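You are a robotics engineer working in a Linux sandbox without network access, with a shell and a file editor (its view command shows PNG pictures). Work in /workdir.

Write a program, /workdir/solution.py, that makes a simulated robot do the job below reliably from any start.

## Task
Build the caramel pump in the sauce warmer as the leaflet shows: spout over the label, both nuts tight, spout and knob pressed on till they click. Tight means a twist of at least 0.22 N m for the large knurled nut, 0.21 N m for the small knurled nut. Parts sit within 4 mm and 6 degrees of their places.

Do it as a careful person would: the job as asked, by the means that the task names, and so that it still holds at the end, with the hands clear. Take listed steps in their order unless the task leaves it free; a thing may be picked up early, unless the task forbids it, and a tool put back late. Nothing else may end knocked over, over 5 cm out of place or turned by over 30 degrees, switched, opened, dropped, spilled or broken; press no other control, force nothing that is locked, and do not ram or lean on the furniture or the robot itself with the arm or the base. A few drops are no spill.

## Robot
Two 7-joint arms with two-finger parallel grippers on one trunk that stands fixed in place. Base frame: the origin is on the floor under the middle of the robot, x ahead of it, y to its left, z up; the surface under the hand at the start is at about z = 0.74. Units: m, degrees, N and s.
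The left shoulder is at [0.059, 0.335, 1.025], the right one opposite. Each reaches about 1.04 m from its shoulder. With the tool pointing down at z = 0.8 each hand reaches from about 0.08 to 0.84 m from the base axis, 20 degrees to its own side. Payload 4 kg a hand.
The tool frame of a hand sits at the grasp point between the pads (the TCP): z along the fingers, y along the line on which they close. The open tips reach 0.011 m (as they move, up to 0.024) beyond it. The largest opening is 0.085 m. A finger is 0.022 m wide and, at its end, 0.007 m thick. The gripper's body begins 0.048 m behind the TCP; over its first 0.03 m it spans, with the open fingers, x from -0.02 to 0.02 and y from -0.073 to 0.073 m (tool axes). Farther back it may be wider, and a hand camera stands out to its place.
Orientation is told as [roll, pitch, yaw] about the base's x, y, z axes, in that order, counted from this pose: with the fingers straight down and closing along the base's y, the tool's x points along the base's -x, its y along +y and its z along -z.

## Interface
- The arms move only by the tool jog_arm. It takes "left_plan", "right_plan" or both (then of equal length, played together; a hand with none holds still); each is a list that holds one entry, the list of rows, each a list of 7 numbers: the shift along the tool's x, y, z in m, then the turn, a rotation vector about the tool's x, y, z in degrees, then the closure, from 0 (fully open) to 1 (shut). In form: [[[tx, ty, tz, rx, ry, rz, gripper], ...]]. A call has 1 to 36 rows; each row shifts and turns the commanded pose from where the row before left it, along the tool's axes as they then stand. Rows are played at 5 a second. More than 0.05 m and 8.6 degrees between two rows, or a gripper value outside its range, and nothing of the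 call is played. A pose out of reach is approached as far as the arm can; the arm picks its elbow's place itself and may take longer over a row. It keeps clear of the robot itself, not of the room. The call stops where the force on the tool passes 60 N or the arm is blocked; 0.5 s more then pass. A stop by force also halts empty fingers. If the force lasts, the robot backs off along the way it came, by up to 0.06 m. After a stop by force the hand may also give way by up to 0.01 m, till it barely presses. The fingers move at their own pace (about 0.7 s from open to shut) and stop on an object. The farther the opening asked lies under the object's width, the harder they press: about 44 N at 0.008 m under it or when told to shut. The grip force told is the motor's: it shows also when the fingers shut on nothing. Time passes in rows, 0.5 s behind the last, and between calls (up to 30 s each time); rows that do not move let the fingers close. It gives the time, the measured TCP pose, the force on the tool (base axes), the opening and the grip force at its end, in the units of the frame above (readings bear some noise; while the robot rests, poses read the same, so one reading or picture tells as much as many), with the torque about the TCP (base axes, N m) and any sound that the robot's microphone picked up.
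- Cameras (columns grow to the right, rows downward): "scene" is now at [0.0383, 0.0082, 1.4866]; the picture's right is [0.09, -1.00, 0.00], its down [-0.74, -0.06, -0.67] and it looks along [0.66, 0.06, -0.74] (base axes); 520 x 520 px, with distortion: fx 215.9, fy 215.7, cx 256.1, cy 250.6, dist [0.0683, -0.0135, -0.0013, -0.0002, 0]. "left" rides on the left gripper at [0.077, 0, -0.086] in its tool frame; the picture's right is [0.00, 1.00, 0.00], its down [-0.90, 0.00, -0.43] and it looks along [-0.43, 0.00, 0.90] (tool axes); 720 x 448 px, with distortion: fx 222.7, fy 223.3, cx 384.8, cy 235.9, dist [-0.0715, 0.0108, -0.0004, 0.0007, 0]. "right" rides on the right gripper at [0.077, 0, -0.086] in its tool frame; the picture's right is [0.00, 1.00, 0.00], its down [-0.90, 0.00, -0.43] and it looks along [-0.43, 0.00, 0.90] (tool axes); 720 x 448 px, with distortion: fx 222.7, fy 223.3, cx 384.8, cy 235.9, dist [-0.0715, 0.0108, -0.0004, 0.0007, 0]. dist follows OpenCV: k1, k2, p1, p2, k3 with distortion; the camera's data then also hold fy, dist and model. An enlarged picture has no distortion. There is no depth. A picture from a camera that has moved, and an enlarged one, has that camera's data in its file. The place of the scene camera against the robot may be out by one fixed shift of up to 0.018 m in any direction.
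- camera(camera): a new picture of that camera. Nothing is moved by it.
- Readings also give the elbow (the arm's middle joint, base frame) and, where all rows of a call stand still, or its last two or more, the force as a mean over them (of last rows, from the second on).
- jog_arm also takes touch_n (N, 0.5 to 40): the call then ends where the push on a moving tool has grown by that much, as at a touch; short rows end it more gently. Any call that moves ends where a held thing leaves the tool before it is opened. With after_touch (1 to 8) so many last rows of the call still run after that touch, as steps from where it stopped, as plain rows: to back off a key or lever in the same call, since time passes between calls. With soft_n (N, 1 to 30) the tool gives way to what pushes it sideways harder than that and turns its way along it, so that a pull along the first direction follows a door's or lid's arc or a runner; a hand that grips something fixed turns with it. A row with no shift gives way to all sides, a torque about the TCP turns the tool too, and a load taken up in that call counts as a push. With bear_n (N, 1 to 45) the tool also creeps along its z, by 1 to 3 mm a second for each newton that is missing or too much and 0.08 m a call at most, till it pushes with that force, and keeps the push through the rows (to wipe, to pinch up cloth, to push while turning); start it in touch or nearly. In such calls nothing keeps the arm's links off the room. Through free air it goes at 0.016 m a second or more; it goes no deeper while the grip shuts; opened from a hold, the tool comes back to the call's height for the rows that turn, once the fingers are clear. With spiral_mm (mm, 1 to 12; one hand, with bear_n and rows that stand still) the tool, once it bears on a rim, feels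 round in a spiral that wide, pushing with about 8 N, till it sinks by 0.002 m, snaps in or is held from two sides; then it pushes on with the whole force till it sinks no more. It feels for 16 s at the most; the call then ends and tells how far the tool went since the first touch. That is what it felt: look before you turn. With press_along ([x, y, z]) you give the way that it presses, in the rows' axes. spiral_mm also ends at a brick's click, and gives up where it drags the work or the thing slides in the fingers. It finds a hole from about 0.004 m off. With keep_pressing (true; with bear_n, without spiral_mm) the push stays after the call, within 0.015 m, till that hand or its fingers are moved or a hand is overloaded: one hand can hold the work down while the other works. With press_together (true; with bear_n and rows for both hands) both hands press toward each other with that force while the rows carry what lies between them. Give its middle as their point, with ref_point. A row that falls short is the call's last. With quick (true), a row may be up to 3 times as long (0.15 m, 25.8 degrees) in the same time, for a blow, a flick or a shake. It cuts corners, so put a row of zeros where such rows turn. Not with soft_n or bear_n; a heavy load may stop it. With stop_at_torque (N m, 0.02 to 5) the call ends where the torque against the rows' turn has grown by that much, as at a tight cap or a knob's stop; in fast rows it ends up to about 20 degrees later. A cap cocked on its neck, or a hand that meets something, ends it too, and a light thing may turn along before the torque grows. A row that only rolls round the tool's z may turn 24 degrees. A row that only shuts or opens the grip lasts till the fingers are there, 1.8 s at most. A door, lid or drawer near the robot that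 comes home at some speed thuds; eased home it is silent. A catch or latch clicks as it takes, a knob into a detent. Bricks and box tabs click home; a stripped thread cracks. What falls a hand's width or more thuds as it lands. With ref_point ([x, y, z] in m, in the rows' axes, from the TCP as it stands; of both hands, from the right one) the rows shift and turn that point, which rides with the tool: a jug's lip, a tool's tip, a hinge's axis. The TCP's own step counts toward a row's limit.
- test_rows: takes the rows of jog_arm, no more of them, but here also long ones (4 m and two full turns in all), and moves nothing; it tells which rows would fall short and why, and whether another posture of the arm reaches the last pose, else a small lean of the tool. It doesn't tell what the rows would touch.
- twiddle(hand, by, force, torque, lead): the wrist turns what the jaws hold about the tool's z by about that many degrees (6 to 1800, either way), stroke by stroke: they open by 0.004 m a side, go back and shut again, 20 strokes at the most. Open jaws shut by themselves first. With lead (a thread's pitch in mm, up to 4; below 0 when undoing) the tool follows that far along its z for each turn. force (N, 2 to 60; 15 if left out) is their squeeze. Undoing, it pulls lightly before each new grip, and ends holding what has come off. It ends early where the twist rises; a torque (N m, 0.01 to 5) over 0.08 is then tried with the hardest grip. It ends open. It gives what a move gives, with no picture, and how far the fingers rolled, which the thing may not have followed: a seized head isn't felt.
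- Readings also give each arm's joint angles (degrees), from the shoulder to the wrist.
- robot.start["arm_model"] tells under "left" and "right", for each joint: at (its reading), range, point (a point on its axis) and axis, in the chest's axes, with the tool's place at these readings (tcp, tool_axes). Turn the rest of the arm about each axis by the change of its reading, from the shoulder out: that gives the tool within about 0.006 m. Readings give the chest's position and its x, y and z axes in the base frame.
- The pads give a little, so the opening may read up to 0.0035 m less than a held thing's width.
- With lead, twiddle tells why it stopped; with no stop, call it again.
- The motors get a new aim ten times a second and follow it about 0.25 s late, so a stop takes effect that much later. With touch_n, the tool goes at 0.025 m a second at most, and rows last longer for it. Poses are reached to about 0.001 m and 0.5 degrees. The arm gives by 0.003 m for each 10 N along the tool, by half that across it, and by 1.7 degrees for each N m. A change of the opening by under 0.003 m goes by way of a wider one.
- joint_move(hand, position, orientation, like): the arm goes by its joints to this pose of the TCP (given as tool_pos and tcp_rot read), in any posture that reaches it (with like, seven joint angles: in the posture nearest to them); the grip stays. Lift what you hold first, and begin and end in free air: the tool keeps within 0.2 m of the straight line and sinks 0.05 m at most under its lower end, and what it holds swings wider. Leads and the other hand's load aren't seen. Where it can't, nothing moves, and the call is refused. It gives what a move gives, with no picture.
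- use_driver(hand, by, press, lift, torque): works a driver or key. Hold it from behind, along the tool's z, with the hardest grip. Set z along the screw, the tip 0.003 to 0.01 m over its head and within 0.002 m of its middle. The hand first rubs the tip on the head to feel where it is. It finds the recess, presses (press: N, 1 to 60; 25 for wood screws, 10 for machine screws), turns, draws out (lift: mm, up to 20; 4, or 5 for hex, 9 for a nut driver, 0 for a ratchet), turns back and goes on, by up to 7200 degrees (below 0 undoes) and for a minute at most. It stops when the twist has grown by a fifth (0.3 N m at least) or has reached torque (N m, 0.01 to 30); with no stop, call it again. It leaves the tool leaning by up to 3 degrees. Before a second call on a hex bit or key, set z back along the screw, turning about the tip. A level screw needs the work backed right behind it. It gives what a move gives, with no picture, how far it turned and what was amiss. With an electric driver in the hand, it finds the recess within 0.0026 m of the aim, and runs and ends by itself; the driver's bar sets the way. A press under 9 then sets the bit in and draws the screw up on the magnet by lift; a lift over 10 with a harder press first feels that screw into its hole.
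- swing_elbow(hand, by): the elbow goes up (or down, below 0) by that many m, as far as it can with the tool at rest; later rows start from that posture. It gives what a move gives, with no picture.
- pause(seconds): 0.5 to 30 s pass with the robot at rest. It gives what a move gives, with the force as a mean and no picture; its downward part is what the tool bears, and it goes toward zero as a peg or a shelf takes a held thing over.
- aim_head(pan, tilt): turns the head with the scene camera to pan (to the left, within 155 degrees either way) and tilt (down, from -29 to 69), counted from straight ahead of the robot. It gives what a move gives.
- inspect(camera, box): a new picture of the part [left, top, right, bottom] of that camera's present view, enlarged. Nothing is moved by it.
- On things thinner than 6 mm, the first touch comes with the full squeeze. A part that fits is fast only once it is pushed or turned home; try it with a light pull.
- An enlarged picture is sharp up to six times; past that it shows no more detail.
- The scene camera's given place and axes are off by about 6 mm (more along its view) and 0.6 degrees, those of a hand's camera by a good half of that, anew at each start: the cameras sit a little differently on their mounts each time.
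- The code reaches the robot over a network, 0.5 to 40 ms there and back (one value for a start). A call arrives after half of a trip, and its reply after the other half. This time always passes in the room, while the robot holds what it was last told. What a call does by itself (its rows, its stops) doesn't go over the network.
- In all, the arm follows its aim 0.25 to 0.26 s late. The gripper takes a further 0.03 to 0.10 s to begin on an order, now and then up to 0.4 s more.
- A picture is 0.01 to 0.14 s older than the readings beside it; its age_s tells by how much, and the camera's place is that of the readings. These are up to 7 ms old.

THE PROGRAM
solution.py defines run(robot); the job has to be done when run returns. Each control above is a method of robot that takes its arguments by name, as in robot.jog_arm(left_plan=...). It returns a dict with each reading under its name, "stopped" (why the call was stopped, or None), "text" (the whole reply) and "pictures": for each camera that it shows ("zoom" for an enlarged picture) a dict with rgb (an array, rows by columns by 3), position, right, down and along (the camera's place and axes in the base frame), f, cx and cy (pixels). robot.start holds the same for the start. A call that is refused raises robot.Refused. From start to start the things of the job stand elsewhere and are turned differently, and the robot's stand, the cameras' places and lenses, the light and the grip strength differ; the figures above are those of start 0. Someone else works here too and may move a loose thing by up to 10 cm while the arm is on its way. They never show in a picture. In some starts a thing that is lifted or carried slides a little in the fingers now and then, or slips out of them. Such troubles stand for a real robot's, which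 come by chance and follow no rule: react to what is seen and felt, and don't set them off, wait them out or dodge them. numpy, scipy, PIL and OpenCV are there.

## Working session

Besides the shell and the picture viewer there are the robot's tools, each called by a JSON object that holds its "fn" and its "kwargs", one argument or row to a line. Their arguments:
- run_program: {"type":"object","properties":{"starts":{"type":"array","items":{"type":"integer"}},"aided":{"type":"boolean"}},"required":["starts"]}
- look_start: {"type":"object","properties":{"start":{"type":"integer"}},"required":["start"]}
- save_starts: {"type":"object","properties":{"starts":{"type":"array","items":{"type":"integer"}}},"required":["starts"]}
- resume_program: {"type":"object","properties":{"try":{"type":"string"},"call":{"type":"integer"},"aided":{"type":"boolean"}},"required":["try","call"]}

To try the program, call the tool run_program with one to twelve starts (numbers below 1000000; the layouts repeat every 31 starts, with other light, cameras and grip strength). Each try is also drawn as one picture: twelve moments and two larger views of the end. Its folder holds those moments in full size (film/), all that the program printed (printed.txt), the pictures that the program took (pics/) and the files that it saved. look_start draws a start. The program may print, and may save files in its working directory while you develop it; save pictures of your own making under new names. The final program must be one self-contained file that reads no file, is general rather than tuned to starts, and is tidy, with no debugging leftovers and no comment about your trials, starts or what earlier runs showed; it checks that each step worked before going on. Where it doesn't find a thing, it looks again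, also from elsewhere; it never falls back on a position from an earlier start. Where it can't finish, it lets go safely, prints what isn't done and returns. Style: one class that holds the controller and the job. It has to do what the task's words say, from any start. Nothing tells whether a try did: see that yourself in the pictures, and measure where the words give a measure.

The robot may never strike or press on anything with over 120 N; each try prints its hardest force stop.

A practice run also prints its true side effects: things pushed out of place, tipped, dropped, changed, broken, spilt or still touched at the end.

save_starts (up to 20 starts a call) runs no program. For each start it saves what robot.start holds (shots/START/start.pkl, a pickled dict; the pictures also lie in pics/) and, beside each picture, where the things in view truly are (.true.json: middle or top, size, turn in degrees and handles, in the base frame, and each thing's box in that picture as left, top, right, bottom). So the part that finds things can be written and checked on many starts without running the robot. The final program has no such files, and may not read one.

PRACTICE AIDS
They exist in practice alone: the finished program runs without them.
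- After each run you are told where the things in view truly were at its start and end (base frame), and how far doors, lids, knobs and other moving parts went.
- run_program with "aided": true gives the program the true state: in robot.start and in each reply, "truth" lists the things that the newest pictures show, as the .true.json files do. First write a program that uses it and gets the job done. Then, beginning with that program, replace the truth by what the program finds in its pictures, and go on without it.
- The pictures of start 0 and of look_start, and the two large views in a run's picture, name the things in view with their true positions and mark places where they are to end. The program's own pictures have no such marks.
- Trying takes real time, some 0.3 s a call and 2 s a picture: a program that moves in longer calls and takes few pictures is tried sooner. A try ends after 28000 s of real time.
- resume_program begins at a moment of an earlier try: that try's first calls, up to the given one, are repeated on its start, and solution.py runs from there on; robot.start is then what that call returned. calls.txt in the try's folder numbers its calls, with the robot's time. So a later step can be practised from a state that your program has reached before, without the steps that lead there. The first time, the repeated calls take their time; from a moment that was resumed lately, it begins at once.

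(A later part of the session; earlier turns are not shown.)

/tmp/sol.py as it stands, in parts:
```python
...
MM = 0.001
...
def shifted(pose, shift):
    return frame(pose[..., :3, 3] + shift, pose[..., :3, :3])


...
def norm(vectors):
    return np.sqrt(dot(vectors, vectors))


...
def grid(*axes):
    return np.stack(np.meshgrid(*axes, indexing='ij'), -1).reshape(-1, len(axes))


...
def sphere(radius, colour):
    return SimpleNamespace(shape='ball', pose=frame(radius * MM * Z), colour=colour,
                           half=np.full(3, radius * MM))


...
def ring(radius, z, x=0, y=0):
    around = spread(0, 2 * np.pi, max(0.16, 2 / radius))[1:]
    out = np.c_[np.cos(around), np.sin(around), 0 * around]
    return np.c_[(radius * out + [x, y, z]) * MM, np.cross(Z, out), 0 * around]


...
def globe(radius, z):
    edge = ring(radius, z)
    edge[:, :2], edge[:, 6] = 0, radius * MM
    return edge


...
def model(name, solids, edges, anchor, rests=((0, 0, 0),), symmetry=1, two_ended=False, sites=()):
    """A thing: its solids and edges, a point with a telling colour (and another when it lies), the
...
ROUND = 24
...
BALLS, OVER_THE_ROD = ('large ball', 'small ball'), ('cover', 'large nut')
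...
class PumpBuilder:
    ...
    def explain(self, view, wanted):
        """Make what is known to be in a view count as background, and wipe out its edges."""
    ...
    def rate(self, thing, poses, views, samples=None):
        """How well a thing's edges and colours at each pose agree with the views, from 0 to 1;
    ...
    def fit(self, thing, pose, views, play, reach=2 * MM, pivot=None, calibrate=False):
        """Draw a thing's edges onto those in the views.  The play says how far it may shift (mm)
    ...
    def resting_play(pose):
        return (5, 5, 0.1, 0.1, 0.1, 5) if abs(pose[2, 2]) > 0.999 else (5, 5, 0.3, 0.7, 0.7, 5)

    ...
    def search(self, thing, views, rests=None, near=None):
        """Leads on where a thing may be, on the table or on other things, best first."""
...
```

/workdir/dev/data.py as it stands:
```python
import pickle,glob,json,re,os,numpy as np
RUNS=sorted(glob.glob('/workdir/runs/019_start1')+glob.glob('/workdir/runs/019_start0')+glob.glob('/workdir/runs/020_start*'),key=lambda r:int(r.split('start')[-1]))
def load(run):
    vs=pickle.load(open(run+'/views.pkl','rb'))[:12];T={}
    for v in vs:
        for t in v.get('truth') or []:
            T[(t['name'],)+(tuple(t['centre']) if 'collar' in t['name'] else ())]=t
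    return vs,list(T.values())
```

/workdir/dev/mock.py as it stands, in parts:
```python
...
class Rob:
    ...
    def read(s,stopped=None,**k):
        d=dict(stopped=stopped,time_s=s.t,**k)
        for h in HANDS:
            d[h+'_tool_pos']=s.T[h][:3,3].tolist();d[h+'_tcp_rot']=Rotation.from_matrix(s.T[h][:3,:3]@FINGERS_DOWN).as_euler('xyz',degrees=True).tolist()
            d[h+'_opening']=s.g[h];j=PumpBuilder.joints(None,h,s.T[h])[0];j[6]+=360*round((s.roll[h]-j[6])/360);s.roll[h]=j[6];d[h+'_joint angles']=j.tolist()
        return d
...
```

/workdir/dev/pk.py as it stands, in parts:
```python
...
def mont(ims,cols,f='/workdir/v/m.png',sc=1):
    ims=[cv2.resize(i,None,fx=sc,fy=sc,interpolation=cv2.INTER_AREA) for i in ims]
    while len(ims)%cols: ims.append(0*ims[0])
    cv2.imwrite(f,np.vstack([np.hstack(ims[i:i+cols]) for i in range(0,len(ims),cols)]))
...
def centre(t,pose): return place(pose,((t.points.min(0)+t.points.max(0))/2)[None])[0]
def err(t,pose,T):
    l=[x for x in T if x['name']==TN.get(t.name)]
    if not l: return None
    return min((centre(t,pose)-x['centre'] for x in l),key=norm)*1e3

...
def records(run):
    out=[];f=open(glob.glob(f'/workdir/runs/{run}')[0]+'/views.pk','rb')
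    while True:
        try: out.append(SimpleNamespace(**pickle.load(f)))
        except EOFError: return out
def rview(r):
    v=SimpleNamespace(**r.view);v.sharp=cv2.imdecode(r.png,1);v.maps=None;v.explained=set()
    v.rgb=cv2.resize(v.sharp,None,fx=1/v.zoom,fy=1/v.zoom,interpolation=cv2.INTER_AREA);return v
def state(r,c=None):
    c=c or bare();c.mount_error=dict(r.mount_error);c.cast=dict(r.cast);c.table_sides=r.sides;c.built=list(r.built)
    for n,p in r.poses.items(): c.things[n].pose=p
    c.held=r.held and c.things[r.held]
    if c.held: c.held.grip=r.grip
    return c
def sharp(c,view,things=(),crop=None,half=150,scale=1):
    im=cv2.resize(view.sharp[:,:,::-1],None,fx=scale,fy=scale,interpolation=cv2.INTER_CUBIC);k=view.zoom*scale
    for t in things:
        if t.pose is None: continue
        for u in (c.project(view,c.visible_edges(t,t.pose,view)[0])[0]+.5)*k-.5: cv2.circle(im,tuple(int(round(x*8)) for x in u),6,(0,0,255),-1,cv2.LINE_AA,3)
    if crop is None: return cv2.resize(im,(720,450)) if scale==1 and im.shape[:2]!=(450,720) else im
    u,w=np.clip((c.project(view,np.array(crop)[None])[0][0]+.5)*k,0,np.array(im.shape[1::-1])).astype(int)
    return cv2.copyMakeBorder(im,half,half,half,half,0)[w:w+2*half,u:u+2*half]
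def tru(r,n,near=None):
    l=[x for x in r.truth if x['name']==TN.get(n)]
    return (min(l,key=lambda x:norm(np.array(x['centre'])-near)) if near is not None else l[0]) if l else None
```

```bash
cd /workdir && cat > dev/sum.py <<'E'
import sys,glob,re,numpy as np
np.set_printoptions(suppress=True,precision=1,linewidth=200)
from collections import defaultdict
E=defaultdict(list);Rv=defaultdict(list);L=defaultdict(list);S=defaultdict(list)
for f in sorted(sum((glob.glob(f'/workdir/runs/{a}_*/log.txt') for a in sys.argv[1:]),[])):
    part=None
    for l in open(f):
        w=l.split()
        if '=====' in l: part=l.split('===== ')[1].split(' cpu')[0]
        v=lambda s:np.array(s.split(),float)
        m=re.search(r'inhand err\[(.*?)\] tilt (\S+)/(\S+)',l)
        if m: E[part].append([*v(m[1]),float(m[2]),float(m[3])])
        m=re.search(r'review (.*?) (True|False) \[(.*?)\] (?:err\[(.*?)\])?',l)
        if m: Rv[m[1]].append((m[2],v(m[3].replace('.',' ')),v(m[4]) if m[4] else np.zeros(3)))
        m=re.search(r'lower (.*?) (True|False|None) h-seat (\S+)',l)
        if m: L[m[1]].append((m[2][0],float(m[3])))
for p,e in E.items():
    e=np.array(e);r=Rv[p];print(f'{p:13} inhand rms',np.sqrt((e[:,:3]**2).mean(0)),'max',np.abs(e[:,:3]).max(0),'| tries',''.join(a for a,b in L[p]),'h',np.ptp([b for a,b in L[p] if a=='T']).round(1),np.median([b for a,b in L[p] if a=='T']))
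    if r: print(' '*13,'review min',min(x[1][0] for x in r),'worst ratio',round(max(x[1][1:].max()/max(x[1][0],1) for x in r),2) if len(r[0][1])>1 else [int(x[1][0]) for x in r],'err max',np.abs([x[2] for x in r]).max(0),sum(x[0]=='False' for x in r))
E
python3 dev/sum.py 025
```

```text
well          inhand rms [0.5 0.4 1.3] max [0.9 0.6 4.4] | tries TTTTTTTTTTT h 4.7 0.2
              review min 84.0 worst ratio 0.85 err max [1.  0.8 0.2] 0
body          inhand rms [0.4 0.5 1.6] max [0.6 1.3 5.1] | tries TTTTTTTTTTT h 5.4 -0.3
              review min 70.0 worst ratio 0.77 err max [0.9 1.6 0.5] 0
small ball    inhand rms [0.7 1.  0.6] max [1.4 3.  1.4] | tries TTTTTTTTTTT h 1.6 104.4
              review min 0.0 worst ratio [0, 0, 0, 0, 0, 0, 0, 0, 0, 0, 0] err max [1.  1.6 0.5] 0
large ball    inhand rms [0.6 0.5 0.5] max [1.6 0.8 0.8] | tries TTTTTTTTTTT h 1.8 103.9
              review min 0.0 worst ratio [0, 0, 0, 0, 0, 0, 0, 0, 0, 0, 0] err max [1.4 0.9 0. ] 0
spring        inhand rms [0.4 0.3 0.5] max [0.9 0.8 1. ] | tries TTTTTTTTTTT h 1.7 55.5
              review min 0.0 worst ratio [0, 0, 0, 0, 0, 0, 0, 0, 0, 0, 0] err max [1.8 1.7 0.5] 0
plunger       inhand rms [0.5 0.3 1.2] max [0.9 0.5 2.7] | tries TTTTTTTTTT h 3.3 0.05
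              review min 38.0 worst ratio 1.11 err max [1.2 2.5 0. ] 0
cover         inhand rms [0.6 0.3 0.3] max [1.7 0.5 0.7] | tries TTFFFFTTTTTTTT h 2.1 14.100000000000001
              review min 77.0 worst ratio 0.74 err max [0.7 0.7 0.2] 0
small nut     inhand rms [0.7 0.3 0.3] max [1.3 0.8 0.6] | tries TTTTTTTTTT h 0.3 0.35
              review min 75.0 worst ratio 0.82 err max [1.  1.1 0.1] 0
large nut     inhand rms [0.5 0.4 0.3] max [1.5 0.9 0.6] | tries TTTTTTTTTT h 0.6 0.5
              review min 75.0 worst ratio 0.81 err max [1.  1.1 0.1] 0
spout         inhand rms [0.5 0.4 2. ] max [1.1 0.8 2.3] | tries TTTTTTTTT h 0.4 -0.2
              review min 57.0 worst ratio 0.77 err max [1.1 0.8 1.8] 0
first collar  inhand rms [0.4 0.4 0.4] max [1.  0.8 0.7] | tries TTTTTTTTT h 1.2 38.0
              review min 36.0 worst ratio 0.8 err max [1.  1.1 0.1] 0
second collar inhand rms [0.4 0.6 0.2] max [0.7 1.4 0.4] | tries TTTTTTTTT h 4.1 25.4
              review min 33.0 worst ratio 0.84 err max [0.9 1.5 0. ] 0
knob          inhand rms [0.6 0.4 0.5] max [1.2 0.8 1. ] | tries TTTTTTTTT h 1.4 0.1
              review min 58.0 worst ratio 0.99 err max [1.  1.1 0.1] 0
```

```bash
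cd /workdir && cat > dev/b1.py <<'E'
from pk import *
ims=[]
for run in sorted(glob.glob('/workdir/runs/02[45]_*')):
    R=records(run.split('/')[-1]);o=[];got={}
    for i,r in enumerate(R):
        if r.built or 'study' not in r.tag or 'survey' not in r.tag+['survey']: continue
        for n in BALLS:
            x=tru(r,n)
            if x and norm(np.array(x['centre'])-r.points)<.012 and n not in got: got[n]=r
    for n,r in got.items():
        c=state(r);v=rview(r);p=min((c.things[b].pose for b in BALLS if c.things[b].pose is not None),key=lambda p:norm(p[:3,3]-r.points))
        for b in BALLS: c.things[b].pose=None
        c.explain(v,c.things[n]);ra=[]
        for b in BALLS:
            t=c.things[b];l=c.search(t,[v],near=p[:3,3]) if 0 else None
            ps=[c.fit(t,shifted(p,d*MM),[v],c.resting_play(p)) for d in grid((-2,0,2),(-2,0,2),[0])];rr=c.rate(t,np.array(ps),[v]);ra.append(rr.max())
            if b==n: t.pose=ps[rr.argmax()];e=err(t,t.pose,r.truth);ims.append(sharp(c,v,[t],centre(t,t.pose),78,2));t.pose=None
        o.append(f'{n}: {ra[0]:.2f} {ra[1]:.2f} ratio {ra[0]/ra[1]:.2f} err {e.round(1)}')
    print(run[-11:],*o)
mont(ims,12)
E
python3 dev/b1.py
```

```text
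/024_start0 large ball: 0.71 0.69 ratio 1.03 err [0.3 0.1 0. ] small ball: 0.57 0.80 ratio 0.71 err [ 0.6 -0.7  0.5]
024_start22 large ball: 0.81 0.60 ratio 1.34 err [-1.8 -0.1 -0. ] small ball: 0.53 0.66 ratio 0.80 err [-2.6 -2.4  0.5]
/024_start3 large ball: 0.77 0.73 ratio 1.06 err [-1.5 -1.2  0.1] small ball: 0.55 0.73 ratio 0.76 err [ 0.3 -1.3  0.5]
/024_start5 large ball: 0.67 0.62 ratio 1.08 err [ 0.3 -2.   0. ] small ball: 0.57 0.72 ratio 0.80 err [0.2 1.7 0.5]
/025_start0 large ball: 0.72 0.71 ratio 1.02 err [ 0.3  0.2 -0. ] small ball: 0.54 0.72 ratio 0.74 err [-1.1 -0.6  0.5]
/025_start3 large ball: 0.76 0.72 ratio 1.06 err [-1.3 -1.1  0.1] small ball: 0.56 0.74 ratio 0.76 err [ 0.  -1.3  0.5]
025_start32 large ball: 0.62 0.57 ratio 1.09 err [ 0.9  0.1 -0. ] small ball: 0.23 0.40 ratio 0.57 err [ 0.  -0.5  0.6]
025_start33 large ball: 0.59 0.50 ratio 1.18 err [ 0.6 -0.8  0.2] small ball: 0.52 0.69 ratio 0.76 err [-0.4 -1.1  0.5]
025_start36 large ball: 0.75 0.58 ratio 1.29 err [ 0.7 -1.7  0. ] small ball: 0.50 0.72 ratio 0.70 err [ 0.3 -1.1  0.5]
025_start39 large ball: 0.74 0.66 ratio 1.12 err [ 0.  -0.4  0. ] small ball: 0.53 0.77 ratio 0.69 err [ 0.3 -0.1  0.5]
025_start44 large ball: 0.70 0.63 ratio 1.12 err [-1.4  0.   0. ] small ball: 0.53 0.72 ratio 0.73 err [0.8 0.8 0.5]
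025_start45 small ball: 0.57 0.81 ratio 0.70 err [-0.1 -0.7  0.5] large ball: 0.58 0.59 ratio 0.97 err [-0.  -1.6  0.1]
025_start47 large ball: 0.71 0.72 ratio 0.99 err [-0.2  0.2 -0. ] small ball: 0.54 0.65 ratio 0.82 err [-0.1  0.8  0.5]
025_start51 large ball: 0.73 0.68 ratio 1.08 err [ 0.5  1.  -0. ] small ball: 0.57 0.80 ratio 0.71 err [ 0.3 -0.3  0.5]
025_start53 large ball: 0.75 0.68 ratio 1.11 err [-1.3  1.   0. ] small ball: 0.51 0.66 ratio 0.77 err [-0.5  0.8  0.5]
025_start60 large ball: 0.65 0.74 ratio 0.88 err [-1.3  0.5  0. ] small ball: 0.53 0.75 ratio 0.71 err [0.1 0.5 0.5]
```

View /workdir/v/m.png

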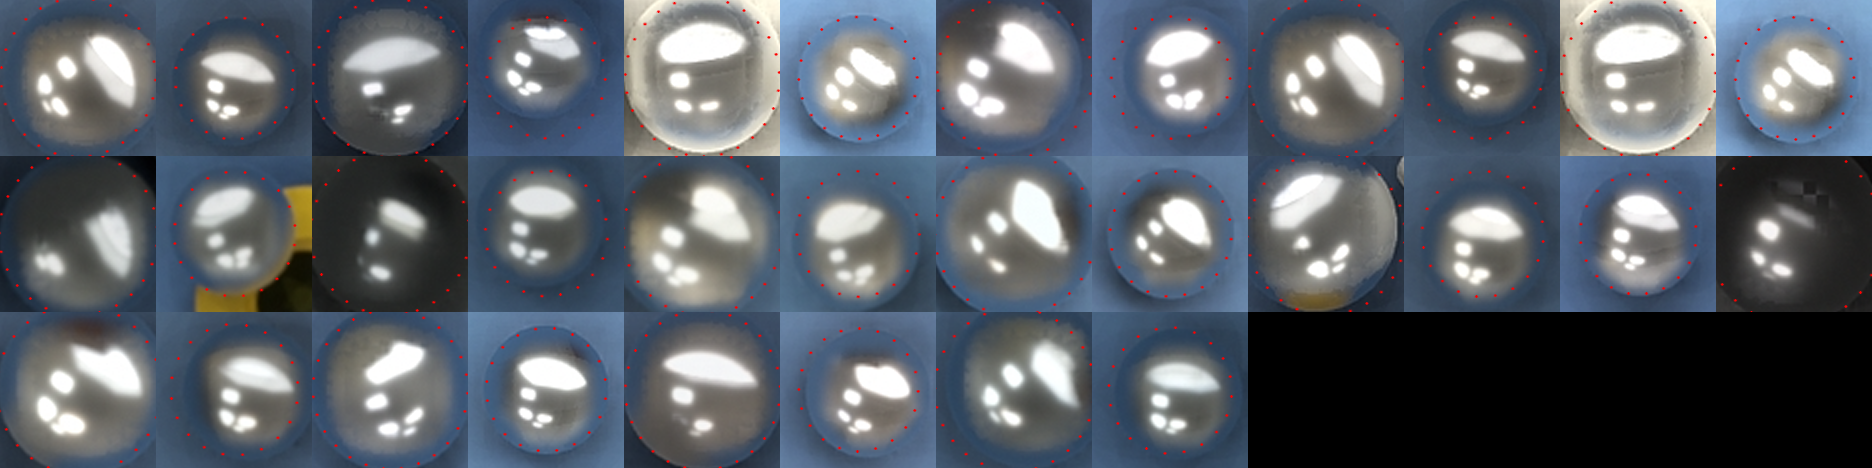

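```bash
cd /workdir && cat > dev/b2.py <<'E'
from pk import *
D=[]
for run in sorted(glob.glob('/workdir/runs/02[145]_*')):
    R=records(run.split('/')[-1]);got={}
    for i,r in enumerate(R):
        if 'study' not in r.tag: continue
        for n in BALLS:
            x=tru(r,n)
            if x and norm(np.array(x['centre'])-r.points)<.012 and r.poses['large ball'] is not None and r.poses['small ball'] is not None and x['centre'][2]<.77: D.append((run[-11:],n,r))
print(len(D));pickle.dump(D,open('/tmp/balls.pk','wb'))
E
python3 dev/b2.py; cat > dev/b3.py <<'E'
from pk import *
D=pickle.load(open('/tmp/balls.pk','rb'));S=[]
for run,n,r in D:
    c=state(r);v=rview(r);p=min((c.things[b].pose for b in BALLS),key=lambda p:norm(p[:3,3]-r.points))
    for b in BALLS: c.things[b].pose=None
    c.explain(v,c.things[n]);S.append((run,n,r,c,v,p))
def mk(name,R,var):
    e={'old':[globe(.95*R,R)],'in':[ring(.73*R,1.35*R)],'both':[globe(R,R),ring(.73*R,1.35*R)],'both2':[globe(R,R),ring(.73*R,1.35*R),ring(.76*R,1.35*R)],'mid':[globe(.8*R,1.2*R)]}[var]
    return model(name,[sphere(R,'shiny')] if var=='old' else [sphere(R,'shiny')],e,((0,0,R),'shiny'),symmetry=ROUND)
import types
old_outline=outline
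def outline(thing,eyes):
    p,s=old_outline(thing,eyes)
    return p,s|('ball' in thing.name)
for var in ('old','in','both','both2','mid'):
    T={b:mk(b,R,var) for b,R in zip(BALLS,(9,6.5))};E=[];Q={b:[] for b in BALLS};RA=[]
    for run,n,r,c,v,p in S:
        ra=[]
        for b in BALLS:
            t=T[b];q=c.fit(t,p,[v],c.resting_play(p),3*MM);ra.append(c.rate(t,q[None],[v])[0])
            if b==n: E.append(norm(err(t,q,r.truth)[:2]));RA.append(ra[-1])
        Q[n].append(ra[0]/ra[1])
    E=np.array(E);print(var,'err rms %.2f'%np.sqrt((E**2).mean()),np.sort(E)[-5:],'rating',np.percentile(RA,[0,10,50]),'large',np.sort(Q['large ball'])[:5],'small',np.sort(Q['small ball'])[-5:])
E
python3 dev/b3.py
```

```text
83
old err rms 1.87 [3.8  3.98 4.05 4.39 4.46] rating [0.14 0.55 0.67] large [0.82 0.96 0.97 0.98 0.98] small [0.94 1.01 1.01 1.05 1.44]
in err rms 1.82 [3.15 3.68 4.66 4.83 6.16] rating [0. 0. 0.] large [nan nan nan nan nan] small [nan nan nan nan nan]
both err rms 1.96 [3.96 4.01 4.01 4.03 5.07] rating [0.2  0.49 0.64] large [0.63 0.85 0.89 0.9  0.9 ] small [0.88 0.88 0.91 0.95 1.02]
both2 err rms 1.96 [3.96 4.01 4.01 4.03 5.07] rating [0.2  0.49 0.64] large [0.63 0.85 0.89 0.9  0.9 ] small [0.88 0.88 0.91 0.95 1.02]
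mid err rms 1.82 [3.15 3.68 4.66 4.83 6.16] rating [0. 0. 0.] large [nan nan nan nan nan] small [nan nan nan nan nan]/workdir/dev/b3.py:22: RuntimeWarning: invalid value encountered in scalar divide
  Q[n].append(ra[0]/ra[1])
```

```bash
cd /workdir && python3 - <<'E'
s=open('dev/b3.py').read()
s=s.replace("'in':[ring(.73*R,1.35*R)],'both':[globe(R,R),ring(.73*R,1.35*R)],'both2':[globe(R,R),ring(.73*R,1.35*R),ring(.76*R,1.35*R)],'mid':[globe(.8*R,1.2*R)]","'in':[ring(.73*R,1.68*R)],'both':[globe(R,R),ring(.73*R,1.68*R)],'both2':[globe(R,R),ring(.73*R,1.68*R),ring(.76*R,1.65*R)],'mid':[globe(.78*R,1.6*R)]")
s=s.replace("E=np.array(E);","E=np.array(E);print([(S[i][0][-7:],S[i][2].n,S[i][1][0],round(norm(err(T[S[i][1]],S[i][5],S[i][2].truth)[:2]),1)) for i in np.argsort(E)[-5:]]);")
open('dev/b3.py','w').write(s)
E
python3 dev/b3.py
```

```text
[('_start0', 61, 's', np.float64(2.9)), ('_start3', 53, 's', np.float64(3.7)), ('_start3', 87, 's', np.float64(3.2)), ('_start0', 57, 's', np.float64(4.8)), ('_start3', 59, 's', np.float64(6.2))]
old err rms 1.87 [3.8  3.98 4.05 4.39 4.46] rating [0.14 0.55 0.67] large [0.82 0.96 0.97 0.98 0.98] small [0.94 1.01 1.01 1.05 1.44]
[('start53', 55, 'l', np.float64(1.9)), ('_start0', 57, 's', np.float64(4.8)), ('start45', 53, 'l', np.float64(2.8)), ('_start5', 117, 'l', np.float64(4.7)), ('_start3', 59, 's', np.float64(6.2))]
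in err rms 2.14 [3.69 4.87 5.13 5.31 5.71] rating [0.11 0.35 0.67] large [0.48 0.57 0.62 0.66 0.79] small [1.14 1.31 1.51 1.58 2.28]
[('start22', 55, 'l', np.float64(2.0)), ('start53', 55, 'l', np.float64(1.9)), ('_start5', 117, 'l', np.float64(4.7)), ('_start3', 59, 's', np.float64(6.2)), ('_start0', 57, 's', np.float64(4.8))]
both err rms 1.89 [3.21 3.37 3.68 4.85 5.37] rating [0.09 0.5  0.67] large [0.93 0.99 1.02 1.03 1.04] small [0.83 0.83 0.83 0.88 1.64]
[('start45', 53, 'l', np.float64(2.8)), ('start53', 55, 'l', np.float64(1.9)), ('_start3', 59, 's', np.float64(6.2)), ('_start0', 57, 's', np.float64(4.8)), ('_start5', 117, 'l', np.float64(4.7))]
both2 err rms 1.94 [3.45 3.49 4.64 4.95 4.97] rating [0.11 0.48 0.68] large [0.68 0.96 0.96 0.98 1.03] small [0.85 0.88 0.9  0.93 1.46]
[('start53', 55, 'l', np.float64(1.9)), ('_start3', 53, 's', np.float64(3.7)), ('_start0', 57, 's', np.float64(4.8)), ('_start3', 59, 's', np.float64(6.2)), ('_start5', 117, 'l', np.float64(4.7))]
mid err rms 2.11 [3.82 4.26 4.45 4.59 5.2 ] rating [0.11 0.46 0.66] large [0.72 0.75 0.82 0.98 1.02] small [1.06 1.08 1.09 1.1  2.45]
```

```bash
cd /workdir && ls src dev && wc -l src/*.py
```

```text
dev:
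an.sh
b1.py
b2.py
b3.py
ba0.py
ba1.py
ba2.py
col.py
crop.py
data.py
g1.py
g2.py
geo.py
h1.py
h2.py
lay.py
layouts.pkl
lib0.py
lib1.py
lib2.py
lib3.py
lib4.py
log.py
mk.sh
mock.py
mont.py
mount0.npy
p1.py
p2.py
p3.py
p4.py
pk.py
side.py
side2.py
side3.py
sp.py
sub.py
sum.py
t1.py
t2.py
t3.py
top.py
v1.py
v2.py
v3.py
x1.py
x2.py

src:
00_head.py
10_models.py
20_motion.py
30_seeing.py
40_finding.py
50_planning.py
60_handling.py
70_job.py
  212 src/00_head.py
  267 src/10_models.py
  207 src/20_motion.py
  306 src/30_seeing.py
  184 src/40_finding.py
  118 src/50_planning.py
  145 src/60_handling.py
  119 src/70_job.py
 1558 total
```

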